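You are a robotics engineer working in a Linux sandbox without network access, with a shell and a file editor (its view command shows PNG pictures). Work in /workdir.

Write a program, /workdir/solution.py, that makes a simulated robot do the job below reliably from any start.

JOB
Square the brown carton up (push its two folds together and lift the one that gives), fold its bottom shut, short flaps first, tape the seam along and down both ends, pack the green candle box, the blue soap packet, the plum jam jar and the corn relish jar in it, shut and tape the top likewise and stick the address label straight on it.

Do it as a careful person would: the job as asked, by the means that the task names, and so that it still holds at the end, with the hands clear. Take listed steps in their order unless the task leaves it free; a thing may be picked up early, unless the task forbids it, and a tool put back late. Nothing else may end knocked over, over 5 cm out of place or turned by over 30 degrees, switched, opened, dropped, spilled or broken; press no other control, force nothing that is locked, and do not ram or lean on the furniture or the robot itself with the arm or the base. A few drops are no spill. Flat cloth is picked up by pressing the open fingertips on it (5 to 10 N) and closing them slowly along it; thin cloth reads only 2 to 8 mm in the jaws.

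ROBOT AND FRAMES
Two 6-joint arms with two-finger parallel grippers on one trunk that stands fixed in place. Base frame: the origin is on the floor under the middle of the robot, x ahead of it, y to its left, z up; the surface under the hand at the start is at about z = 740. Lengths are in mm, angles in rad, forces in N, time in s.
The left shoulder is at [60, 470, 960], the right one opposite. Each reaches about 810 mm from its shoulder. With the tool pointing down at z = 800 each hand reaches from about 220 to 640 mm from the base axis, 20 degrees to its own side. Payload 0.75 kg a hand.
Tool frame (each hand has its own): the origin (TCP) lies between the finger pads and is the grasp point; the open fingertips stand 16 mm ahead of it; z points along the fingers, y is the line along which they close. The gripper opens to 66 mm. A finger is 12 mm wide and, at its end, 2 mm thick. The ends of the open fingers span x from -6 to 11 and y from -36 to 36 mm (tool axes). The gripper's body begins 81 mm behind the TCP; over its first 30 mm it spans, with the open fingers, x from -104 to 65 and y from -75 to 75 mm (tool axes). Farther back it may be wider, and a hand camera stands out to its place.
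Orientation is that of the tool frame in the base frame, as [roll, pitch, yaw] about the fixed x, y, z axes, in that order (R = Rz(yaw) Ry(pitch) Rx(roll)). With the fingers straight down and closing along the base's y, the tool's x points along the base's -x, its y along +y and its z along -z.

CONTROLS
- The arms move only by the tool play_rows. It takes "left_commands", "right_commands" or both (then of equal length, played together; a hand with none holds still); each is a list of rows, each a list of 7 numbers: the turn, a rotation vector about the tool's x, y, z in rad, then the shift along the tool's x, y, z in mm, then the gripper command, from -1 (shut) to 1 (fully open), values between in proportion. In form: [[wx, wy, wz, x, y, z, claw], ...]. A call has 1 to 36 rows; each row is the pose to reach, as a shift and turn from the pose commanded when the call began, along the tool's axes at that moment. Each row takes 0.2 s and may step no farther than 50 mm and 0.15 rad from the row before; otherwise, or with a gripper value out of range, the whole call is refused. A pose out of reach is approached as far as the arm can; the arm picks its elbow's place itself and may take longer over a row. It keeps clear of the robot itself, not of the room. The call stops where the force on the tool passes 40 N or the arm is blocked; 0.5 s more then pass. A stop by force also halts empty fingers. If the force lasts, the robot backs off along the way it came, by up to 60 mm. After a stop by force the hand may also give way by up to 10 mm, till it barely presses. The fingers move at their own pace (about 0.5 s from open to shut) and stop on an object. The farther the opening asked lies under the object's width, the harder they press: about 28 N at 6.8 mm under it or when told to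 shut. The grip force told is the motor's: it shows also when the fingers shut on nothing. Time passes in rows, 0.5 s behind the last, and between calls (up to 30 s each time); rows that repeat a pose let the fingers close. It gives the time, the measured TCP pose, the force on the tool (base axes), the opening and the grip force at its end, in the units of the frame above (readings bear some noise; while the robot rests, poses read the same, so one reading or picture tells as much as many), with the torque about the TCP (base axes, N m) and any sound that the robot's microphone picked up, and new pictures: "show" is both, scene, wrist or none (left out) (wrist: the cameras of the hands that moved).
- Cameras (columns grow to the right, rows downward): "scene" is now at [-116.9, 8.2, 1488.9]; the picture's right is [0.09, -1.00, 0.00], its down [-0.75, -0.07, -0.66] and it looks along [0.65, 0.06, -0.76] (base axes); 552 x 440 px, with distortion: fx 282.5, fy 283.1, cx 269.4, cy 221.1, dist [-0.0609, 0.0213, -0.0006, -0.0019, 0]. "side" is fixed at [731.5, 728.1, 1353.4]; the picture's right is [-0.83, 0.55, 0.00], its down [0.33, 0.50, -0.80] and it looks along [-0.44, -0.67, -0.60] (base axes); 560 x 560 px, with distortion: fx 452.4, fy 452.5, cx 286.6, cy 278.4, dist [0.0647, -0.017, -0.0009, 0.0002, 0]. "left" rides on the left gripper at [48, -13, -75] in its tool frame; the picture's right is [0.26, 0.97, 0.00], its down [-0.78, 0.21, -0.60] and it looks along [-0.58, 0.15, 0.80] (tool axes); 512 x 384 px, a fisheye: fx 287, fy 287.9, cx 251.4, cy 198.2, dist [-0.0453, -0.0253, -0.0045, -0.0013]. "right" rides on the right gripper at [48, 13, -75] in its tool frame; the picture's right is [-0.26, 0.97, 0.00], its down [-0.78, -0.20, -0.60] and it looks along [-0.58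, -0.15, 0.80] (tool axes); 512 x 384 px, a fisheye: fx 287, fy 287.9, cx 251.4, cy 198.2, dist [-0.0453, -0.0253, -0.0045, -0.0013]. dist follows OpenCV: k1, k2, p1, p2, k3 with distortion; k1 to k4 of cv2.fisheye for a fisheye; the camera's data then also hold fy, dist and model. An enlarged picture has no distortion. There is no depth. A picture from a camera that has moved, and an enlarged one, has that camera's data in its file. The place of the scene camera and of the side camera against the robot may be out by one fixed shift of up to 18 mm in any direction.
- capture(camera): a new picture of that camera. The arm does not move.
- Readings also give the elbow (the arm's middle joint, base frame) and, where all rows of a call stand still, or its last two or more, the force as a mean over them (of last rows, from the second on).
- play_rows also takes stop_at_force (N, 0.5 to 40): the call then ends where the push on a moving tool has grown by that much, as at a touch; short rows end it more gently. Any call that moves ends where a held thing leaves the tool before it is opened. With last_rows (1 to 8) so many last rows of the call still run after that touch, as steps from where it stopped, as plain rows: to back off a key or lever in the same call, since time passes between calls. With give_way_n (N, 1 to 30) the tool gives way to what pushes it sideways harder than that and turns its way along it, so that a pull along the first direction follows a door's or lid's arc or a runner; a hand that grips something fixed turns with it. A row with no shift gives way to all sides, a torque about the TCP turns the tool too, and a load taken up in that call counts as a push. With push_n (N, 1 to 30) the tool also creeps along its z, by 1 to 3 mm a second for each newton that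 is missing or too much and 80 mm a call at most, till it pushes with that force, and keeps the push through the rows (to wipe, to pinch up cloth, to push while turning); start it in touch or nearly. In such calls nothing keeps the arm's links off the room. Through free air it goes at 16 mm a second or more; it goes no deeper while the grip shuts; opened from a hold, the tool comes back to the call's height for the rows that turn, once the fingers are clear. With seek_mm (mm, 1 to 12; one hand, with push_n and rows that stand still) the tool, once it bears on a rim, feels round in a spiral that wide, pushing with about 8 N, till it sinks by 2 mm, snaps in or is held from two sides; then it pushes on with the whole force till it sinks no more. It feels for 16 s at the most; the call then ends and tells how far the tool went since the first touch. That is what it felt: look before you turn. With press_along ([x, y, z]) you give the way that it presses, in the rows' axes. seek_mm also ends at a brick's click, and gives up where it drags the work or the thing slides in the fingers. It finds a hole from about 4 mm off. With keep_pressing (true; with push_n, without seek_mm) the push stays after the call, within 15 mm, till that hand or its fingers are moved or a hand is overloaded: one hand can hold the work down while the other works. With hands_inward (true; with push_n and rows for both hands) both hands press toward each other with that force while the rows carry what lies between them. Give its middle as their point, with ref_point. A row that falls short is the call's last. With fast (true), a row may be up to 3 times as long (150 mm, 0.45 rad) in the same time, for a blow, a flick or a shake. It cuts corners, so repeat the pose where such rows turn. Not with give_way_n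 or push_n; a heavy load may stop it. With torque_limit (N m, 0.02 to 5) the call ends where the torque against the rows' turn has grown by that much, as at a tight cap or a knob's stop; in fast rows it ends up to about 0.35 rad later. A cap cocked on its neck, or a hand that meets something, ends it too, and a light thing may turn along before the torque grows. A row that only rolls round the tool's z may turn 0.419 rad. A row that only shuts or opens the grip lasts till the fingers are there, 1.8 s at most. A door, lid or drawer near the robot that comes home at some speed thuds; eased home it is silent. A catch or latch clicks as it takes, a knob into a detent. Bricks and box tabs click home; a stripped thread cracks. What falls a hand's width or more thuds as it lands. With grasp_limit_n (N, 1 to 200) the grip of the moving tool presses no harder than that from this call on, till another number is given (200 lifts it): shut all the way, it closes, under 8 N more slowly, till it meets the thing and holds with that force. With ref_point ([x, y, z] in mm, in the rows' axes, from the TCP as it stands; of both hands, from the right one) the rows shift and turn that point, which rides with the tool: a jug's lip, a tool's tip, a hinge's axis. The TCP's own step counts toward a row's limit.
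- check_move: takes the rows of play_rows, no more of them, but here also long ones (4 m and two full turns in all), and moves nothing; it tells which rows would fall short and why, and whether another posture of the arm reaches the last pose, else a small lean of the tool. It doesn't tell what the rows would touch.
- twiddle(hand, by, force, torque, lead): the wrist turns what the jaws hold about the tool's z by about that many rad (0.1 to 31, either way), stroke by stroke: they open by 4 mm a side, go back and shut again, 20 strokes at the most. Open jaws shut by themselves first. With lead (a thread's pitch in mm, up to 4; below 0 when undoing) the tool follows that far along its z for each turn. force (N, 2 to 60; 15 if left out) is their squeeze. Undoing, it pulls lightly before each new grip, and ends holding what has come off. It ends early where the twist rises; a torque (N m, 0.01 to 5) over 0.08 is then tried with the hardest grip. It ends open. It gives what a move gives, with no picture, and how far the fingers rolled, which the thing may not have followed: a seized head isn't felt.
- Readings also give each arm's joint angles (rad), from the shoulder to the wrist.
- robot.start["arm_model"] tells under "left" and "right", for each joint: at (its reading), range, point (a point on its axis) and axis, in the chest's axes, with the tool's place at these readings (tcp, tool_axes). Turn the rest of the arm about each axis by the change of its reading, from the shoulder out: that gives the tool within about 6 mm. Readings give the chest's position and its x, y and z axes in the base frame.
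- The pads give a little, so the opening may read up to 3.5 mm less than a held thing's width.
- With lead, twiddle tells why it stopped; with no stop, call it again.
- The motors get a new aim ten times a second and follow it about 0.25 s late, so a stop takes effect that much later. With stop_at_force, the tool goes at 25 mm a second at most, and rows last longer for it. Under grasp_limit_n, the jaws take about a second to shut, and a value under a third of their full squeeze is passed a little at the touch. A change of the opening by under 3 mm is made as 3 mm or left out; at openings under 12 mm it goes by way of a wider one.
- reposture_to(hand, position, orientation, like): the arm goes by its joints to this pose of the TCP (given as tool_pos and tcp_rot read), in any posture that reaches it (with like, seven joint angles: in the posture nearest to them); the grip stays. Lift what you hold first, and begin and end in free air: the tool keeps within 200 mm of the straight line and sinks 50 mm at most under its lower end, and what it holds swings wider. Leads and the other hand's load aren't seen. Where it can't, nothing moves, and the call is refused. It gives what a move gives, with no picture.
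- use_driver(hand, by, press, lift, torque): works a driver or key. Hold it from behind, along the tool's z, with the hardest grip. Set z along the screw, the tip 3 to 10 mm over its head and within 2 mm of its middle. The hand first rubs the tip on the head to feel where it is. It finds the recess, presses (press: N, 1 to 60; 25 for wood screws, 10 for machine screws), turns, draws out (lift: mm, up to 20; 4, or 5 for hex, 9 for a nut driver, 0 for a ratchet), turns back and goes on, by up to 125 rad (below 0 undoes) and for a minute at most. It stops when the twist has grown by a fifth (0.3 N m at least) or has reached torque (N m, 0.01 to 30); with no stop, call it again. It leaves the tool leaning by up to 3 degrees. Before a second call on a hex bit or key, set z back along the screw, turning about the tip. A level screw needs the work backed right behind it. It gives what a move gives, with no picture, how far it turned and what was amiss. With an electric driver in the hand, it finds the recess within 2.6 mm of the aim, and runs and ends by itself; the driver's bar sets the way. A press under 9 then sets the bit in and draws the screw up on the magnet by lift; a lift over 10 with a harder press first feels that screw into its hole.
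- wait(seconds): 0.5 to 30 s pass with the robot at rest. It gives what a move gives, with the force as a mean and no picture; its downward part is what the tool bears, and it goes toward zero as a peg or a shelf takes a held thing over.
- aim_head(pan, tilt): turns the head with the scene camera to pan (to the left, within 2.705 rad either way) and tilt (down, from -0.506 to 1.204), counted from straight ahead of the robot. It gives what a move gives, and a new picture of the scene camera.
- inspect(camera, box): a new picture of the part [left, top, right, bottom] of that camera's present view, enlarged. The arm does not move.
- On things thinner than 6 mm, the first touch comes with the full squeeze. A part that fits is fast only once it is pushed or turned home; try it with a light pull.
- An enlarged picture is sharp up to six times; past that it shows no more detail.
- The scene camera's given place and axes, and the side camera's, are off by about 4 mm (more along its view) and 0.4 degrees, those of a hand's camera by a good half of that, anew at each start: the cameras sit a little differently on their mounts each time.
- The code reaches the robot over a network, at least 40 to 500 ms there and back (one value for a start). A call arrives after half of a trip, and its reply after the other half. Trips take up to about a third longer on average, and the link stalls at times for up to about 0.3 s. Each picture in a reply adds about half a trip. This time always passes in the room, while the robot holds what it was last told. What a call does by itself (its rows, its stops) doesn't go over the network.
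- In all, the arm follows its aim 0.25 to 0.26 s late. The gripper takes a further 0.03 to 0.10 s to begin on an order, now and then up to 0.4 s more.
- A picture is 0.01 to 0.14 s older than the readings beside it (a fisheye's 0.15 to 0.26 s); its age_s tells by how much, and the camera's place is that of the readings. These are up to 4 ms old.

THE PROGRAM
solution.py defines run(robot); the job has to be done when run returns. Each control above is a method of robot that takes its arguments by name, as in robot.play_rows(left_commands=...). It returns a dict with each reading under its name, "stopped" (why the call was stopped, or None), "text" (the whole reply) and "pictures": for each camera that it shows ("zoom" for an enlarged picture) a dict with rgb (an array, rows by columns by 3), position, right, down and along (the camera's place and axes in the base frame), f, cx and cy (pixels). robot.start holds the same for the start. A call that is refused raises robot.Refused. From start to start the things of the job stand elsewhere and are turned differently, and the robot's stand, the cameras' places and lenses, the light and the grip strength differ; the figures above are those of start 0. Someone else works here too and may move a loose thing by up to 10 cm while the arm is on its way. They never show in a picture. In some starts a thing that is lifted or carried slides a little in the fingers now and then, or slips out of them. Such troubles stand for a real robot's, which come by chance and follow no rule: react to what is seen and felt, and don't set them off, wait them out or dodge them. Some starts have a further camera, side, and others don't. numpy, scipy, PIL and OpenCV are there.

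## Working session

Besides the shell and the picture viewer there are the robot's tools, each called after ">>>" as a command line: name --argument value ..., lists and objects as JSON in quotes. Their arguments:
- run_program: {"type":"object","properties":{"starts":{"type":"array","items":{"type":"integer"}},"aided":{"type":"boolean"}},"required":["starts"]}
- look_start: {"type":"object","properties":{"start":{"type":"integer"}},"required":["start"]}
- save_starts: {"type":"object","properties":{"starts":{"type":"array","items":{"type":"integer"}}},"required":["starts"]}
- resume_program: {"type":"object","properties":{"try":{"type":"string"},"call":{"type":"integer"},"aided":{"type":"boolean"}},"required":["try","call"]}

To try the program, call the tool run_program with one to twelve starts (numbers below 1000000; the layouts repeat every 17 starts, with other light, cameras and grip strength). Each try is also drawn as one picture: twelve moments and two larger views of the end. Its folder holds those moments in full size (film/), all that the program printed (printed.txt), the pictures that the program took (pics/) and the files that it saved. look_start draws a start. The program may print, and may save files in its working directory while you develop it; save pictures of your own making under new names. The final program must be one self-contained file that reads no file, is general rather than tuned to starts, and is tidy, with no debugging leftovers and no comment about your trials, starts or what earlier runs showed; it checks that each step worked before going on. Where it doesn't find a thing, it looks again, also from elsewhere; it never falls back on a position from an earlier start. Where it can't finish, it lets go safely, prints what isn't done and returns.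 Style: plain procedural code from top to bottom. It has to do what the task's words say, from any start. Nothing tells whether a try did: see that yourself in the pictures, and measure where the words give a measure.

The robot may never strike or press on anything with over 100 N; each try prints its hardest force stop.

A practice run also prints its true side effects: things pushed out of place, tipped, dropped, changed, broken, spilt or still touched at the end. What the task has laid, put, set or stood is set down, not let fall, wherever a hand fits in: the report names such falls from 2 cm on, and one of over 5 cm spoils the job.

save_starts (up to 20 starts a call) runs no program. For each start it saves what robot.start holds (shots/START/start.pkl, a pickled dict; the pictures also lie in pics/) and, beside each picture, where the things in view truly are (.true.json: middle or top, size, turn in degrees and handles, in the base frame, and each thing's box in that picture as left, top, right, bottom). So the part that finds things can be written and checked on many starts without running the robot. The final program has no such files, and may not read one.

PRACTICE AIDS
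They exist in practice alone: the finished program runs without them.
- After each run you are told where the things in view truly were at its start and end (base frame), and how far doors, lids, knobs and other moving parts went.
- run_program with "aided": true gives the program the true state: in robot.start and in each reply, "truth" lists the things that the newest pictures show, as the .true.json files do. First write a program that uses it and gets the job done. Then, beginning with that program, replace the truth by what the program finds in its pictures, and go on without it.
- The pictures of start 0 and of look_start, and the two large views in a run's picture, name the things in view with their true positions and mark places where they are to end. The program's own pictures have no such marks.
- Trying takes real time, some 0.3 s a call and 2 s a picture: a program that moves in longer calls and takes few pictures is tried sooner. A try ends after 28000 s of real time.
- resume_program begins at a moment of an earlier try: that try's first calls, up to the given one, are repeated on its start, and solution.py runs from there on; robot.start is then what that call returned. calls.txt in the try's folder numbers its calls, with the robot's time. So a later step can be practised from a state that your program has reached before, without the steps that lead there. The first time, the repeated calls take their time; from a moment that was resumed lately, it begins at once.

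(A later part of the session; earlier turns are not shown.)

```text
truly, parts that move: brown carton back bottom flap turns from 90 (shut) to 0 (open) degrees: 0 at the start, -19.2 to 0 on the way, -3.4 at the end; brown carton front bottom flap turns from 90 (shut) to 0 (open) degrees: 0 at the start, -0.9 to 0 on the way, -0.9 at the end; brown carton back wall turns from 90 (shut) to 0 (open) degrees: 178 at the start, 45 to 178 on the way, 92.3 at the end; brown carton left bottom flap turns from 90 (shut) to 0 (open) degrees: 0 at the start, 0 to 0 on the way, -0 at the end; brown carton left wall turns from 90 (shut) to 0 (open) degrees: 2 at the start, 2 to 133.2 on the way, 87.7 at the end; brown carton back top flap turns from 90 (shut) to 0 (open) degrees: 0 at the start, 0 to 0 on the way, 0 at the end; brown carton front top flap turns from 90 (shut) to 0 (open) degrees: 0 at the start, 0 to 0.2 on the way, 0.1 at the end; brown carton left top flap turns from 90 (shut) to 0 (open) degrees: 0 at the start, 0 to 2.3 on the way, 1.1 at the end
open_carton: the fingertip is not behind the wall
done 269.8

start 132: the program ran to its end; ended at 250 s after 138 calls; force stops 0; side effects: none; picture: runs/117_start132/film.png
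truly, at the start (base frame, mm): green candle box middle [461.0, 463.0, 760.0], turned -77.0 degrees; brown carton inside top [425.0, 98.0, 828.0], turned -109.0 degrees; blue soap packet middle [373.0, 302.0, 755.0], turned 78.0 degrees; plum jam jar middle [478.0, 327.0, 773.0], turned 92.0 degrees; corn relish jar middle [337.0, 486.0, 773.0], turned 129.0 degrees; address label middle [430.0, -314.0, 815.0], turned -68.0 degrees; brown carton back bottom flap middle [324.0, -47.0, 752.0], turned to 0.0 degrees (shut 90.0, open 0.0); brown carton back wall middle [413.0, -77.0, 752.0], turned to 178.0 degrees (shut 90.0, open 0.0); brown carton right bottom flap middle [316.0, -82.0, 745.0], turned to -0.0 degrees (shut 90.0, open 0.0); brown carton right wall middle [401.0, -111.0, 745.0], turned to 2.0 degrees (shut 90.0, open 0.0); brown carton front bottom flap middle [379.0, 114.0, 742.0], turned to 0.0 degrees (shut 90.0, open 0.0); brown carton left bottom flap middle [394.0, 146.0, 749.0], turned to 0.0 degrees (shut 90.0, open 0.0); brown carton back top flap middle [502.0, -108.0, 752.0], turned to 0.0 degrees (shut 90.0, open 0.0); brown carton left wall middle [479.0, 117.0, 749.0], turned to 2.0 degrees (shut 90.0, open 0.0); brown carton front top flap middle [556.0, 53.0, 742.0], turned to 0.0 degrees (shut 90.0, open 0.0); brown carton left top flap middle [564.0, 87.0, 749.0], turned to 0.0 degrees (shut 90.0, open 0.0)
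truly, at the end (base frame, mm): brown carton middle [334.0, 73.0, 876.0], turned -145.0 degrees; green candle box middle [461.0, 463.0, 760.0], turned -77.0 degrees; brown carton inside top [383.0, 2.0, 921.0], turned -145.0 degrees; blue soap packet middle [373.0, 302.0, 755.0], turned 78.0 degrees; plum jam jar middle [395.0, 399.0, 773.0], turned 92.0 degrees; corn relish jar middle [337.0, 486.0, 773.0], turned 129.0 degrees; address label middle [430.0, -314.0, 815.0], turned -68.0 degrees; brown carton back bottom flap middle [430.0, -72.0, 970.0], turned to -1.2 degrees (shut 90.0, open 0.0); brown carton right bottom flap middle [282.0, -69.0, 966.0], turned to 0.0 degrees (shut 90.0, open 0.0); brown carton back wall middle [430.0, -72.0, 876.0], turned to 91.1 degrees (shut 90.0, open 0.0); brown carton left bottom flap middle [482.0, 69.0, 966.0], turned to 0.9 degrees (shut 90.0, open 0.0); brown carton front bottom flap middle [334.0, 73.0, 970.0], turned to 0.3 degrees (shut 90.0, open 0.0); brown carton right wall middle [282.0, -69.0, 876.0], turned to 88.9 degrees (shut 90.0, open 0.0); brown carton left wall middle [482.0, 70.0, 876.0], turned to 88.9 degrees (shut 90.0, open 0.0); brown carton back top flap middle [430.0, -72.0, 783.0], turned to 0.0 degrees (shut 90.0, open 0.0); brown carton right top flap middle [282.0, -69.0, 787.0], turned to 0.1 degrees (shut 90.0, open 0.0)
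truly, parts that move: brown carton back bottom flap turns from 90 (shut) to 0 (open) degrees: 0 at the start, -13.2 to 0 on the way, -1.2 at the end; brown carton back wall turns from 90 (shut) to 0 (open) degrees: 178 at the start, 45 to 178 on the way, 91.1 at the end; brown carton right bottom flap turns from 90 (shut) to 0 (open) degrees: -0 at the start, -0 to -0 on the way, 0 at the end; brown carton right wall turns from 90 (shut) to 0 (open) degrees: 2 at the start, 2 to 135 on the way, 88.9 at the end; brown carton front bottom flap turns from 90 (shut) to 0 (open) degrees: 0 at the start, 0 to 0.4 on the way, 0.3 at the end; brown carton left bottom flap turns from 90 (shut) to 0 (open) degrees: 0 at the start, 0 to 7.7 on the way, 0.9 at the end; brown carton back top flap turns from 90 (shut) to 0 (open) degrees: 0 at the start, 0 to 0 on the way, 0 at the end; brown carton left wall turns from 90 (shut) to 0 (open) degrees: 2 at the start, 2 to 135 on the way, 88.9 at the end
done 248.7

start 133: the program ran to its end; ended at 275 s after 156 calls; force stops 0; side effects: none; picture: runs/117_start133/film.png
truly, at the start (base frame, mm): brown carton middle [348.0, -29.0, 742.0], turned -78.0 degrees; green candle box middle [390.0, 375.0, 760.0], turned 84.0 degrees; brown carton inside top [305.0, -39.0, 828.0], turned -78.0 degrees; blue soap packet middle [288.0, 239.0, 755.0], turned 179.0 degrees; plum jam jar middle [315.0, 392.0, 773.0], turned -75.0 degrees; corn relish jar middle [335.0, 171.0, 773.0], turned -80.0 degrees; address label middle [536.0, -420.0, 815.0], turned -112.0 degrees; brown carton left bottom flap middle [253.0, -15.0, 749.0], turned to 0.0 degrees (shut 90.0, open 0.0); brown carton front bottom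 flap middle [257.0, -50.0, 742.0], turned to 0.0 degrees (shut 90.0, open 0.0); brown carton left wall middle [341.0, 5.0, 749.0], turned to 2.0 degrees (shut 90.0, open 0.0); brown carton back bottom flap middle [293.0, -216.0, 752.0], turned to 0.0 degrees (shut 90.0, open 0.0); brown carton back wall middle [385.0, -195.0, 752.0], turned to 178.0 degrees (shut 90.0, open 0.0); red tape gun middle [574.0, 343.0, 769.0], turned -61.0 degrees; brown carton left top flap middle [428.0, 24.0, 749.0], turned to 0.0 degrees (shut 90.0, open 0.0); brown carton front top flap middle [440.0, -9.0, 742.0], turned to 0.0 degrees (shut 90.0, open 0.0); brown carton right bottom flap middle [305.0, -249.0, 745.0], turned to -0.0 degrees (shut 90.0, open 0.0)
truly, at the end (base frame, mm): brown carton middle [315.0, 73.0, 876.0], turned -146.0 degrees; green candle box middle [390.0, 375.0, 760.0], turned 84.0 degrees; brown carton inside top [364.0, 1.0, 921.0], turned -146.0 degrees; blue soap packet middle [288.0, 239.0, 755.0], turned 179.0 degrees; plum jam jar middle [315.0, 392.0, 773.0], turned -75.0 degrees; corn relish jar middle [483.0, 224.0, 773.0], turned -76.0 degrees; address label middle [536.0, -420.0, 815.0], turned -112.0 degrees; brown carton back bottom flap middle [400.0, -80.0, 970.0], turned to -1.3 degrees (shut 90.0, open 0.0); brown carton right bottom flap middle [256.0, -71.0, 966.0], turned to 0.1 degrees (shut 90.0, open 0.0); brown carton back wall middle [400.0, -79.0, 876.0], turned to 95.1 degrees (shut 90.0, open 0.0); brown carton right wall middle [257.0, -71.0, 876.0], turned to 84.9 degrees (shut 90.0, open 0.0); brown carton front bottom flap middle [315.0, 73.0, 970.0], turned to 0.2 degrees (shut 90.0, open 0.0); brown carton left bottom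 flap middle [458.0, 65.0, 966.0], turned to 0.0 degrees (shut 90.0, open 0.0); brown carton back top flap middle [400.0, -79.0, 783.0], turned to -0.0 degrees (shut 90.0, open 0.0); brown carton left wall middle [458.0, 65.0, 876.0], turned to 84.9 degrees (shut 90.0, open 0.0); brown carton right top flap middle [256.0, -71.0, 787.0], turned to 0.0 degrees (shut 90.0, open 0.0)
truly, parts that move: brown carton left bottom flap turns from 90 (shut) to 0 (open) degrees: 0 at the start, 0 to 0 on the way, 0 at the end; brown carton front bottom flap turns from 90 (shut) to 0 (open) degrees: 0 at the start, 0 to 0.2 on the way, 0.2 at the end; brown carton left wall turns from 90 (shut) to 0 (open) degrees: 2 at the start, 2 to 135 on the way, 84.9 at the end; brown carton back bottom flap turns from 90 (shut) to 0 (open) degrees: 0 at the start, -12.5 to 0 on the way, -1.3 at the end; brown carton back wall turns from 90 (shut) to 0 (open) degrees: 178 at the start, 45 to 178 on the way, 95.1 at the end; brown carton left top flap turns from 90 (shut) to 0 (open) degrees: 0 at the start, 0 to 0.1 on the way, 0.1 at the end; brown carton front top flap turns from 90 (shut) to 0 (open) degrees: 0 at the start, 0 to 0 on the way, 0 at the end; brown carton right bottom flap turns from 90 (shut) to 0 (open) degrees: -0 at the start, -0 to 0.1 on the way, 0.1 at the end
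done 273.9

start 135: the program ran to its end; ended at 256 s after 133 calls; force stops 0; side effects: none; picture: runs/117_start135/film.png
truly, at the start (base frame, mm): brown carton middle [359.0, 124.0, 742.0], turned -88.0 degrees; green candle box middle [450.0, 439.0, 760.0], turned -88.0 degrees; brown carton inside top [315.0, 122.0, 828.0], turned -88.0 degrees; blue soap packet middle [396.0, 326.0, 755.0], turned 16.0 degrees; plum jam jar middle [299.0, 486.0, 773.0], turned -104.0 degrees; corn relish jar middle [288.0, 373.0, 773.0], turned 111.0 degrees; address label middle [448.0, -246.0, 815.0], turned -77.0 degrees; brown carton back wall middle [365.0, -46.0, 752.0], turned to 178.0 degrees (shut 90.0, open 0.0); brown carton back bottom flap middle [272.0, -49.0, 752.0], turned to 0.0 degrees (shut 90.0, open 0.0); brown carton back top flap middle [459.0, -42.0, 752.0], turned to 0.0 degrees (shut 90.0, open 0.0); brown carton left wall middle [358.0, 159.0, 749.0], turned to 2.0 degrees (shut 90.0, open 0.0); brown carton front bottom flap middle [266.0, 121.0, 742.0], turned to 0.0 degrees (shut 90.0, open 0.0); brown carton front top flap middle [453.0, 127.0, 742.0], turned to 0.0 degrees (shut 90.0, open 0.0); brown carton left bottom flap middle [268.0, 156.0, 749.0], turned to 0.0 degrees (shut 90.0, open 0.0); brown carton left top flap middle [448.0, 162.0, 749.0], turned to 0.0 degrees (shut 90.0, open 0.0); label feeder middle [474.0, -240.0, 777.0], turned -77.0 degrees
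truly, at the end (base frame, mm): brown carton middle [302.0, 75.0, 876.0], turned -144.0 degrees; green candle box middle [450.0, 439.0, 760.0], turned -88.0 degrees; brown carton inside top [353.0, 4.0, 921.0], turned -144.0 degrees; blue soap packet middle [396.0, 326.0, 755.0], turned 16.0 degrees; plum jam jar middle [299.0, 486.0, 773.0], turned -104.0 degrees; corn relish jar middle [288.0, 373.0, 773.0], turned 111.0 degrees; address label middle [448.0, -246.0, 815.0], turned -77.0 degrees; brown carton back bottom flap middle [402.0, -68.0, 970.0], turned to -1.2 degrees (shut 90.0, open 0.0); brown carton right bottom flap middle [253.0, -67.0, 966.0], turned to 0.0 degrees (shut 90.0, open 0.0); brown carton back wall middle [402.0, -67.0, 876.0], turned to 90.8 degrees (shut 90.0, open 0.0); brown carton left bottom flap middle [451.0, 75.0, 966.0], turned to -0.0 degrees (shut 90.0, open 0.0); brown carton front bottom flap middle [302.0, 75.0, 970.0], turned to 0.6 degrees (shut 90.0, open 0.0); brown carton right wall middle [253.0, -67.0, 876.0], turned to 89.2 degrees (shut 90.0, open 0.0); brown carton left wall middle [451.0, 75.0, 876.0], turned to 89.2 degrees (shut 90.0, open 0.0); brown carton back top flap middle [402.0, -67.0, 783.0], turned to 0.0 degrees (shut 90.0, open 0.0); brown carton right top flap middle [253.0, -67.0, 787.0], turned to -0.1 degrees (shut 90.0, open 0.0)
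truly, parts that move: brown carton back wall turns from 90 (shut) to 0 (open) degrees: 178 at the start, 45 to 178 on the way, 90.8 at the end; brown carton back bottom flap turns from 90 (shut) to 0 (open) degrees: 0 at the start, -13.2 to 0 on the way, -1.2 at the end; brown carton back top flap turns from 90 (shut) to 0 (open) degrees: 0 at the start, 0 to 0 on the way, 0 at the end; brown carton left wall turns from 90 (shut) to 0 (open) degrees: 2 at the start, 2 to 135 on the way, 89.2 at the end; brown carton front bottom flap turns from 90 (shut) to 0 (open) degrees: 0 at the start, 0 to 0.6 on the way, 0.6 at the end; brown carton front top flap turns from 90 (shut) to 0 (open) degrees: 0 at the start, 0 to 0.1 on the way, 0.1 at the end; brown carton left bottom flap turns from 90 (shut) to 0 (open) degrees: 0 at the start, 0 to 0 on the way, -0 at the end; brown carton left top flap turns from 90 (shut) to 0 (open) degrees: 0 at the start, 0 to 0.6 on the way, 0.6 at the end
done 254.2

start 137: the program ran to its end; ended at 250 s after 137 calls; force stops 0; side effects: none; picture: runs/117_start137/film.png
truly, at the start (base frame, mm): brown carton middle [415.0, 105.0, 742.0], turned -90.0 degrees; green candle box middle [333.0, 484.0, 760.0], turned -99.0 degrees; brown carton inside top [370.0, 105.0, 828.0], turned -90.0 degrees; blue soap packet middle [410.0, 298.0, 755.0], turned -4.0 degrees; plum jam jar middle [335.0, 375.0, 773.0], turned 77.0 degrees; corn relish jar middle [324.0, 295.0, 773.0], turned -175.0 degrees; address label middle [495.0, -300.0, 815.0], turned -90.0 degrees; brown carton back bottom flap middle [321.0, -65.0, 752.0], turned to 0.0 degrees (shut 90.0, open 0.0); brown carton front bottom flap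 middle [321.0, 105.0, 742.0], turned to 0.0 degrees (shut 90.0, open 0.0); brown carton left bottom flap middle [325.0, 140.0, 749.0], turned to 0.0 degrees (shut 90.0, open 0.0); brown carton right bottom flap middle [325.0, -100.0, 745.0], turned to -0.0 degrees (shut 90.0, open 0.0); brown carton back wall middle [415.0, -65.0, 752.0], turned to 178.0 degrees (shut 90.0, open 0.0); brown carton left wall middle [415.0, 140.0, 749.0], turned to 2.0 degrees (shut 90.0, open 0.0); brown carton right wall middle [415.0, -100.0, 745.0], turned to 2.0 degrees (shut 90.0, open 0.0); brown carton back top flap middle [509.0, -65.0, 752.0], turned to 0.0 degrees (shut 90.0, open 0.0); brown carton front top flap middle [509.0, 105.0, 742.0], turned to 0.0 degrees (shut 90.0, open 0.0)
truly, at the end (base frame, mm): brown carton middle [315.0, 71.0, 876.0], turned -145.0 degrees; green candle box middle [333.0, 484.0, 760.0], turned -99.0 degrees; brown carton inside top [364.0, 0.0, 921.0], turned -145.0 degrees; blue soap packet middle [426.0, 327.0, 755.0], turned -4.0 degrees; plum jam jar middle [335.0, 375.0, 773.0], turned 77.0 degrees; corn relish jar middle [324.0, 295.0, 773.0], turned -175.0 degrees; address label middle [495.0, -300.0, 815.0], turned -90.0 degrees; brown carton back bottom flap middle [403.0, -80.0, 970.0], turned to -1.3 degrees (shut 90.0, open 0.0); brown carton right bottom flap middle [259.0, -73.0, 966.0], turned to 0.0 degrees (shut 90.0, open 0.0); brown carton back wall middle [403.0, -79.0, 876.0], turned to 94.5 degrees (shut 90.0, open 0.0); brown carton front bottom flap middle [315.0, 71.0, 970.0], turned to 0.4 degrees (shut 90.0, open 0.0); brown carton left bottom flap middle [459.0, 66.0, 966.0], turned to -0.0 degrees (shut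 90.0, open 0.0); brown carton right wall middle [259.0, -74.0, 876.0], turned to 85.5 degrees (shut 90.0, open 0.0); brown carton left wall middle [459.0, 66.0, 876.0], turned to 85.5 degrees (shut 90.0, open 0.0); brown carton back top flap middle [403.0, -79.0, 783.0], turned to -0.0 degrees (shut 90.0, open 0.0); brown carton right top flap middle [259.0, -73.0, 787.0], turned to 0.0 degrees (shut 90.0, open 0.0)
truly, parts that move: brown carton back bottom flap turns from 90 (shut) to 0 (open) degrees: 0 at the start, -11.5 to 0 on the way, -1.3 at the end; brown carton front bottom flap turns from 90 (shut) to 0 (open) degrees: 0 at the start, 0 to 0.4 on the way, 0.4 at the end; brown carton left bottom flap turns from 90 (shut) to 0 (open) degrees: 0 at the start, 0 to 0 on the way, -0 at the end; brown carton right bottom flap turns from 90 (shut) to 0 (open) degrees: -0 at the start, -0 to -0 on the way, 0 at the end; brown carton back wall turns from 90 (shut) to 0 (open) degrees: 178 at the start, 45 to 178 on the way, 94.5 at the end; brown carton left wall turns from 90 (shut) to 0 (open) degrees: 2 at the start, 2 to 135 on the way, 85.5 at the end; brown carton right wall turns from 90 (shut) to 0 (open) degrees: 2 at the start, 2 to 135 on the way, 85.5 at the end; brown carton back top flap turns from 90 (shut) to 0 (open) degrees: 0 at the start, 0 to 0 on the way, -0 at the end
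done 249.1

start 140: the program ran to its end; ended at 345 s after 201 calls; force stops 1, the hardest at 40 N; side effects: none; picture: runs/117_start140/film.png
truly, at the start (base frame, mm): brown carton middle [339.0, 39.0, 742.0], turned -77.0 degrees; green candle box middle [309.0, 364.0, 760.0], turned -99.0 degrees; brown carton inside top [296.0, 29.0, 828.0], turned -77.0 degrees; blue soap packet middle [314.0, 245.0, 755.0], turned 4.0 degrees; plum jam jar middle [228.0, 348.0, 773.0], turned 45.0 degrees; corn relish jar middle [223.0, 235.0, 773.0], turned -61.0 degrees; address label middle [408.0, -361.0, 815.0], turned -88.0 degrees; brown carton back wall middle [378.0, -127.0, 752.0], turned to 178.0 degrees (shut 90.0, open 0.0); brown carton back bottom flap middle [286.0, -148.0, 752.0], turned to 0.0 degrees (shut 90.0, open 0.0); brown carton back top flap middle [469.0, -105.0, 752.0], turned to 0.0 degrees (shut 90.0, open 0.0); brown carton left wall middle [331.0, 73.0, 749.0], turned to 2.0 degrees (shut 90.0, open 0.0); brown carton front bottom flap middle [248.0, 17.0, 742.0], turned to 0.0 degrees (shut 90.0, open 0.0); brown carton front top flap middle [431.0, 60.0, 742.0], turned to 0.0 degrees (shut 90.0, open 0.0); brown carton left bottom flap middle [244.0, 53.0, 749.0], turned to 0.0 degrees (shut 90.0, open 0.0); brown carton left top flap middle [419.0, 93.0, 749.0], turned to 0.0 degrees (shut 90.0, open 0.0); red tape gun middle [451.0, 422.0, 769.0], turned -97.0 degrees
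truly, at the end (base frame, mm): brown carton middle [305.0, 73.0, 876.0], turned -146.0 degrees; green candle box middle [309.0, 364.0, 760.0], turned -99.0 degrees; brown carton inside top [354.0, 2.0, 921.0], turned -146.0 degrees; blue soap packet middle [314.0, 493.0, 755.0], turned 4.0 degrees; plum jam jar middle [228.0, 348.0, 773.0], turned 45.0 degrees; corn relish jar middle [223.0, 235.0, 773.0], turned -61.0 degrees; address label middle [408.0, -362.0, 815.0], turned -88.0 degrees; brown carton back bottom flap middle [399.0, -76.0, 970.0], turned to -3.1 degrees (shut 90.0, open 0.0); brown carton right bottom flap middle [251.0, -69.0, 966.0], turned to 0.6 degrees (shut 90.0, open 0.0); brown carton back wall middle [397.0, -74.0, 876.0], turned to 92.3 degrees (shut 90.0, open 0.0); brown carton left bottom flap middle [452.0, 68.0, 966.0], turned to 0.0 degrees (shut 90.0, open 0.0); brown carton front bottom flap middle [305.0, 73.0, 970.0], turned to 0.2 degrees (shut 90.0, open 0.0); brown carton right wall middle [250.0, -69.0, 876.0], turned to 87.7 degrees (shut 90.0, open 0.0); brown carton left wall middle [452.0, 68.0, 876.0], turned to 87.7 degrees (shut 90.0, open 0.0); brown carton back top flap middle [397.0, -74.0, 783.0], turned to -0.2 degrees (shut 90.0, open 0.0); brown carton right top flap middle [250.0, -69.0, 787.0], turned to 0.0 degrees (shut 90.0, open 0.0)
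truly, parts that move: brown carton back wall turns from 90 (shut) to 0 (open) degrees: 178 at the start, 45 to 178 on the way, 92.3 at the end; brown carton back bottom flap turns from 90 (shut) to 0 (open) degrees: 0 at the start, -17.9 to 0 on the way, -3.1 at the end; brown carton back top flap turns from 90 (shut) to 0 (open) degrees: 0 at the start, -0.2 to 0 on the way, -0.2 at the end; brown carton left wall turns from 90 (shut) to 0 (open) degrees: 2 at the start, 2 to 135 on the way, 87.7 at the end; brown carton front bottom flap turns from 90 (shut) to 0 (open) degrees: 0 at the start, 0 to 0.2 on the way, 0.2 at the end; brown carton front top flap turns from 90 (shut) to 0 (open) degrees: 0 at the start, 0 to 0.3 on the way, 0.3 at the end; brown carton left bottom flap turns from 90 (shut) to 0 (open) degrees: 0 at the start, 0 to 0 on the way, 0 at the end; brown carton left top flap turns from 90 (shut) to 0 (open) degrees: 0 at the start, 0 to 0 on the way, 0 at the end
open_carton: stopped in row 1 (left hand): the force on the tool passed its limit at 40 N (the readings are from after the stop); the commanded pose is now the measured one
open_carton: the fingertip is not behind the wall
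done 344.2

start 119: the program ran to its end; ended at 318 s after 157 calls; force stops 0; side effects: none; picture: runs/117_start119/film.png
truly, at the start (base frame, mm): brown carton middle [330.0, 102.0, 742.0], turned -85.0 degrees; green candle box middle [404.0, 404.0, 760.0], turned -83.0 degrees; brown carton inside top [286.0, 98.0, 828.0], turned -85.0 degrees; blue soap packet middle [418.0, 279.0, 755.0], turned 7.0 degrees; plum jam jar middle [293.0, 464.0, 773.0], turned -162.0 degrees; corn relish jar middle [319.0, 370.0, 773.0], turned -106.0 degrees; address label middle [419.0, -360.0, 815.0], turned -74.0 degrees; brown carton back bottom flap middle [252.0, -75.0, 752.0], turned to 0.0 degrees (shut 90.0, open 0.0); brown carton back wall middle [345.0, -67.0, 752.0], turned to 178.0 degrees (shut 90.0, open 0.0); brown carton front bottom flap middle [237.0, 94.0, 742.0], turned to 0.0 degrees (shut 90.0, open 0.0); brown carton left bottom flap middle [237.0, 129.0, 749.0], turned to 0.0 degrees (shut 90.0, open 0.0); brown carton left wall middle [327.0, 137.0, 749.0], turned to 2.0 degrees (shut 90.0, open 0.0); brown carton right wall middle [349.0, -102.0, 745.0], turned to 2.0 degrees (shut 90.0, open 0.0); brown carton back top flap middle [439.0, -58.0, 752.0], turned to 0.0 degrees (shut 90.0, open 0.0); brown carton front top flap middle [423.0, 111.0, 742.0], turned to 0.0 degrees (shut 90.0, open 0.0); brown carton left top flap middle [416.0, 146.0, 749.0], turned to 0.0 degrees (shut 90.0, open 0.0)
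truly, at the end (base frame, mm): brown carton middle [312.0, 71.0, 876.0], turned -146.0 degrees; green candle box middle [404.0, 404.0, 760.0], turned -83.0 degrees; brown carton inside top [360.0, -1.0, 921.0], turned -146.0 degrees; blue soap packet middle [484.0, 324.0, 755.0], turned 7.0 degrees; plum jam jar middle [293.0, 464.0, 773.0], turned -162.0 degrees; corn relish jar middle [319.0, 370.0, 773.0], turned -106.0 degrees; address label middle [419.0, -360.0, 815.0], turned -74.0 degrees; brown carton back bottom flap middle [402.0, -79.0, 970.0], turned to -1.3 degrees (shut 90.0, open 0.0); brown carton right bottom flap middle [256.0, -71.0, 966.0], turned to 0.0 degrees (shut 90.0, open 0.0); brown carton back wall middle [401.0, -78.0, 876.0], turned to 93.0 degrees (shut 90.0, open 0.0); brown carton left bottom flap middle [458.0, 65.0, 966.0], turned to 0.0 degrees (shut 90.0, open 0.0); brown carton front bottom flap middle [312.0, 71.0, 970.0], turned to 0.0 degrees (shut 90.0, open 0.0); brown carton right wall middle [256.0, -72.0, 876.0], turned to 87.0 degrees (shut 90.0, open 0.0); brown carton left wall middle [458.0, 65.0, 876.0], turned to 87.0 degrees (shut 90.0, open 0.0); brown carton back top flap middle [402.0, -78.0, 783.0], turned to -0.5 degrees (shut 90.0, open 0.0); brown carton right top flap middle [255.0, -71.0, 787.0], turned to -0.2 degrees (shut 90.0, open 0.0)
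truly, parts that move: brown carton back bottom flap turns from 90 (shut) to 0 (open) degrees: 0 at the start, -12.9 to 0 on the way, -1.3 at the end; brown carton back wall turns from 90 (shut) to 0 (open) degrees: 178 at the start, 45 to 178 on the way, 93 at the end; brown carton front bottom flap turns from 90 (shut) to 0 (open) degrees: 0 at the start, 0 to 0 on the way, 0 at the end; brown carton left bottom flap turns from 90 (shut) to 0 (open) degrees: 0 at the start, 0 to 0 on the way, 0 at the end; brown carton left wall turns from 90 (shut) to 0 (open) degrees: 2 at the start, 2 to 135 on the way, 87 at the end; brown carton right wall turns from 90 (shut) to 0 (open) degrees: 2 at the start, 2 to 135 on the way, 87 at the end; brown carton back top flap turns from 90 (shut) to 0 (open) degrees: 0 at the start, -0.5 to 0 on the way, -0.5 at the end; brown carton front top flap turns from 90 (shut) to 0 (open) degrees: 0 at the start, 0 to 0 on the way, 0 at the end
done 315.4

start 122: the program ran to its end; ended at 300 s after 144 calls; force stops 0; side effects: none; picture: runs/117_start122/film.png
truly, at the start (base frame, mm): brown carton middle [415.0, 5.0, 742.0], turned -90.0 degrees; green candle box middle [415.0, 325.0, 760.0], turned 98.0 degrees; brown carton inside top [370.0, 5.0, 828.0], turned -90.0 degrees; blue soap packet middle [410.0, 198.0, 755.0], turned -4.0 degrees; plum jam jar middle [311.0, 368.0, 773.0], turned 159.0 degrees; corn relish jar middle [305.0, 205.0, 773.0], turned -90.0 degrees; address label middle [495.0, -400.0, 815.0], turned -90.0 degrees; brown carton back bottom flap middle [321.0, -165.0, 752.0], turned to 0.0 degrees (shut 90.0, open 0.0); brown carton front bottom flap middle [321.0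, 5.0, 742.0], turned to 0.0 degrees (shut 90.0, open 0.0); brown carton left bottom flap middle [325.0, 40.0, 749.0], turned to 0.0 degrees (shut 90.0, open 0.0); brown carton right bottom flap middle [325.0, -200.0, 745.0], turned to -0.0 degrees (shut 90.0, open 0.0); brown carton back wall middle [415.0, -165.0, 752.0], turned to 178.0 degrees (shut 90.0, open 0.0); red tape gun middle [550.0, 306.0, 769.0], turned -82.0 degrees; brown carton left wall middle [415.0, 40.0, 749.0], turned to 2.0 degrees (shut 90.0, open 0.0); brown carton back top flap middle [509.0, -165.0, 752.0], turned to 0.0 degrees (shut 90.0, open 0.0); brown carton front top flap middle [509.0, 5.0, 742.0], turned to 0.0 degrees (shut 90.0, open 0.0)
truly, at the end (base frame, mm): brown carton middle [305.0, 73.0, 876.0], turned -145.0 degrees; green candle box middle [415.0, 325.0, 760.0], turned 98.0 degrees; brown carton inside top [355.0, 2.0, 921.0], turned -145.0 degrees; blue soap packet middle [383.0, 451.0, 755.0], turned -4.0 degrees; plum jam jar middle [311.0, 368.0, 773.0], turned 159.0 degrees; corn relish jar middle [320.0, 280.0, 773.0], turned -90.0 degrees; address label middle [495.0, -400.0, 815.0], turned -90.0 degrees; brown carton back bottom flap middle [400.0, -74.0, 970.0], turned to -1.2 degrees (shut 90.0, open 0.0); brown carton right bottom flap middle [253.0, -70.0, 966.0], turned to 0.0 degrees (shut 90.0, open 0.0); brown carton back wall middle [400.0, -73.0, 876.0], turned to 92.1 degrees (shut 90.0, open 0.0); brown carton front bottom flap middle [306.0, 72.0, 970.0], turned to 1.2 degrees (shut 90.0, open 0.0); brown carton left bottom flap middle [452.0, 70.0, 966.0], turned to -0.0 degrees (shut 90.0, open 0.0); brown carton right wall middle [253.0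, -70.0, 876.0], turned to 87.9 degrees (shut 90.0, open 0.0); brown carton left wall middle [452.0, 70.0, 876.0], turned to 87.9 degrees (shut 90.0, open 0.0); brown carton back top flap middle [400.0, -73.0, 783.0], turned to 0.0 degrees (shut 90.0, open 0.0); brown carton right top flap middle [253.0, -70.0, 787.0], turned to 0.0 degrees (shut 90.0, open 0.0)
truly, parts that move: brown carton back bottom flap turns from 90 (shut) to 0 (open) degrees: 0 at the start, -12.7 to 0 on the way, -1.2 at the end; brown carton front bottom flap turns from 90 (shut) to 0 (open) degrees: 0 at the start, 0 to 1.7 on the way, 1.2 at the end; brown carton left bottom flap turns from 90 (shut) to 0 (open) degrees: 0 at the start, 0 to 0 on the way, -0 at the end; brown carton right bottom flap turns from 90 (shut) to 0 (open) degrees: -0 at the start, -0 to -0 on the way, 0 at the end; brown carton back wall turns from 90 (shut) to 0 (open) degrees: 178 at the start, 45 to 178 on the way, 92.1 at the end; brown carton left wall turns from 90 (shut) to 0 (open) degrees: 2 at the start, 2 to 135 on the way, 87.9 at the end; brown carton back top flap turns from 90 (shut) to 0 (open) degrees: 0 at the start, 0 to 0 on the way, 0 at the end; brown carton front top flap turns from 90 (shut) to 0 (open) degrees: 0 at the start, 0 to 0 on the way, 0 at the end
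done 297.5

start 126: the program ran to its end; ended at 266 s after 124 calls; force stops 0; side effects: none; picture: runs/117_start126/film.png
truly, at the start (base frame, mm): brown carton middle [403.0, 64.0, 742.0], turned -90.0 degrees; green candle box middle [413.0, 453.0, 760.0], turned -109.0 degrees; brown carton inside top [358.0, 64.0, 828.0], turned -90.0 degrees; blue soap packet middle [441.0, 319.0, 755.0], turned -40.0 degrees; plum jam jar middle [288.0, 420.0, 773.0], turned -90.0 degrees; corn relish jar middle [305.0, 323.0, 773.0], turned -60.0 degrees; address label middle [471.0, -297.0, 815.0], turned -98.0 degrees; brown carton front bottom flap middle [309.0, 65.0, 742.0], turned to 0.0 degrees (shut 90.0, open 0.0); brown carton back bottom flap middle [307.0, -105.0, 752.0], turned to 0.0 degrees (shut 90.0, open 0.0); red tape gun middle [586.0, 428.0, 769.0], turned -95.0 degrees; brown carton left bottom flap middle [313.0, 100.0, 749.0], turned to 0.0 degrees (shut 90.0, open 0.0); brown carton back wall middle [401.0, -106.0, 752.0], turned to 178.0 degrees (shut 90.0, open 0.0); brown carton left wall middle [403.0, 99.0, 749.0], turned to 2.0 degrees (shut 90.0, open 0.0); brown carton front top flap middle [496.0, 63.0, 742.0], turned to 0.0 degrees (shut 90.0, open 0.0); brown carton left top flap middle [493.0, 98.0, 749.0], turned to 0.0 degrees (shut 90.0, open 0.0); brown carton back top flap middle [495.0, -107.0, 752.0], turned to 0.0 degrees (shut 90.0, open 0.0)
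truly, at the end (base frame, mm): brown carton middle [309.0, 72.0, 876.0], turned -145.0 degrees; green candle box middle [413.0, 453.0, 760.0], turned -109.0 degrees; brown carton inside top [359.0, 2.0, 921.0], turned -145.0 degrees; blue soap packet middle [441.0, 319.0, 755.0], turned -40.0 degrees; plum jam jar middle [288.0, 420.0, 773.0], turned -90.0 degrees; corn relish jar middle [305.0, 323.0, 773.0], turned -60.0 degrees; address label middle [471.0, -297.0, 815.0], turned -98.0 degrees; brown carton back bottom flap middle [403.0, -75.0, 970.0], turned to -1.3 degrees (shut 90.0, open 0.0); brown carton right bottom flap middle [256.0, -71.0, 966.0], turned to 0.0 degrees (shut 90.0, open 0.0); brown carton back wall middle [403.0, -74.0, 876.0], turned to 92.8 degrees (shut 90.0, open 0.0); brown carton front bottom flap middle [310.0, 72.0, 970.0], turned to 1.1 degrees (shut 90.0, open 0.0); brown carton left bottom flap middle [456.0, 69.0, 966.0], turned to -0.0 degrees (shut 90.0, open 0.0); brown carton right wall middle [257.0, -71.0, 876.0], turned to 87.2 degrees (shut 90.0, open 0.0); brown carton left wall middle [456.0, 69.0, 876.0], turned to 87.2 degrees (shut 90.0, open 0.0); brown carton back top flap middle [403.0, -74.0, 783.0], turned to -0.2 degrees (shut 90.0, open 0.0); brown carton right top flap middle [256.0, -71.0, 787.0], turned to 0.0 degrees (shut 90.0, open 0.0)
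truly, parts that move: brown carton front bottom flap turns from 90 (shut) to 0 (open) degrees: 0 at the start, 0 to 2.2 on the way, 1.1 at the end; brown carton back bottom flap turns from 90 (shut) to 0 (open) degrees: 0 at the start, -12 to 0 on the way, -1.3 at the end; brown carton left bottom flap turns from 90 (shut) to 0 (open) degrees: 0 at the start, 0 to 0 on the way, -0 at the end; brown carton back wall turns from 90 (shut) to 0 (open) degrees: 178 at the start, 45 to 178 on the way, 92.8 at the end; brown carton left wall turns from 90 (shut) to 0 (open) degrees: 2 at the start, 2 to 135 on the way, 87.2 at the end; brown carton front top flap turns from 90 (shut) to 0 (open) degrees: 0 at the start, 0 to 0.1 on the way, 0.1 at the end; brown carton left top flap turns from 90 (shut) to 0 (open) degrees: 0 at the start, 0 to 0.2 on the way, 0.2 at the end; brown carton back top flap turns from 90 (shut) to 0 (open) degrees: 0 at the start, -0.2 to 0 on the way, -0.2 at the end
done 263.8

start 128: the program ran to its end; ended at 297 s after 156 calls; force stops 0; side effects: none; picture: runs/117_start128/film.png
truly, at the start (base frame, mm): brown carton middle [466.0, -82.0, 742.0], turned -109.0 degrees; green candle box middle [473.0, 333.0, 760.0], turned -102.0 degrees; brown carton inside top [424.0, -68.0, 828.0], turned -109.0 degrees; blue soap packet middle [472.0, 110.0, 755.0], turned -12.0 degrees; plum jam jar middle [369.0, 322.0, 773.0], turned -14.0 degrees; corn relish jar middle [360.0, 135.0, 773.0], turned 38.0 degrees; address label middle [574.0, -412.0, 815.0], turned -79.0 degrees; brown carton back bottom flap middle [322.0, -213.0, 752.0], turned to 0.0 degrees (shut 90.0, open 0.0); brown carton front bottom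 flap middle [377.0, -52.0, 742.0], turned to 0.0 degrees (shut 90.0, open 0.0); brown carton back wall middle [411.0, -243.0, 752.0], turned to 178.0 degrees (shut 90.0, open 0.0); brown carton left bottom flap middle [392.0, -20.0, 749.0], turned to 0.0 degrees (shut 90.0, open 0.0); brown carton left wall middle [477.0, -49.0, 749.0], turned to 2.0 degrees (shut 90.0, open 0.0); brown carton back top flap middle [500.0, -273.0, 752.0], turned to 0.0 degrees (shut 90.0, open 0.0); brown carton front top flap middle [555.0, -112.0, 742.0], turned to 0.0 degrees (shut 90.0, open 0.0); brown carton left top flap middle [562.0, -78.0, 749.0], turned to 0.0 degrees (shut 90.0, open 0.0); red tape gun middle [631.0, 281.0, 769.0], turned -76.0 degrees
truly, at the end (base frame, mm): brown carton middle [323.0, 73.0, 876.0], turned -145.0 degrees; green candle box middle [473.0, 333.0, 760.0], turned -102.0 degrees; brown carton inside top [373.0, 2.0, 921.0], turned -145.0 degrees; blue soap packet middle [388.0, 424.0, 755.0], turned -12.0 degrees; plum jam jar middle [369.0, 322.0, 773.0], turned -14.0 degrees; corn relish jar middle [506.0, 226.0, 773.0], turned 38.0 degrees; address label middle [574.0, -412.0, 815.0], turned -79.0 degrees; brown carton back bottom flap middle [424.0, -70.0, 970.0], turned to -1.3 degrees (shut 90.0, open 0.0); brown carton right bottom flap middle [273.0, -68.0, 966.0], turned to 0.0 degrees (shut 90.0, open 0.0); brown carton back wall middle [423.0, -69.0, 876.0], turned to 90.1 degrees (shut 90.0, open 0.0); brown carton front bottom flap middle [323.0, 73.0, 970.0], turned to 0.0 degrees (shut 90.0, open 0.0); brown carton left bottom flap middle [473.0, 72.0, 966.0], turned to -0.0 degrees (shut 90.0, open 0.0); brown carton right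 wall middle [274.0, -68.0, 876.0], turned to 89.9 degrees (shut 90.0, open 0.0); brown carton left wall middle [473.0, 72.0, 876.0], turned to 89.9 degrees (shut 90.0, open 0.0); brown carton back top flap middle [423.0, -69.0, 783.0], turned to -0.2 degrees (shut 90.0, open 0.0); brown carton right top flap middle [273.0, -68.0, 787.0], turned to 0.0 degrees (shut 90.0, open 0.0)
truly, parts that move: brown carton back bottom flap turns from 90 (shut) to 0 (open) degrees: 0 at the start, -12.7 to 0 on the way, -1.3 at the end; brown carton front bottom flap turns from 90 (shut) to 0 (open) degrees: 0 at the start, 0 to 0 on the way, 0 at the end; brown carton back wall turns from 90 (shut) to 0 (open) degrees: 178 at the start, 45 to 178 on the way, 90.1 at the end; brown carton left bottom flap turns from 90 (shut) to 0 (open) degrees: 0 at the start, 0 to 0 on the way, -0 at the end; brown carton left wall turns from 90 (shut) to 0 (open) degrees: 2 at the start, 2 to 135 on the way, 89.9 at the end; brown carton back top flap turns from 90 (shut) to 0 (open) degrees: 0 at the start, -0.2 to 0 on the way, -0.2 at the end; brown carton front top flap turns from 90 (shut) to 0 (open) degrees: 0 at the start, 0 to 0.1 on the way, 0.1 at the end; brown carton left top flap turns from 90 (shut) to 0 (open) degrees: 0 at the start, 0 to 0.2 on the way, 0.2 at the end
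done 294.9
```

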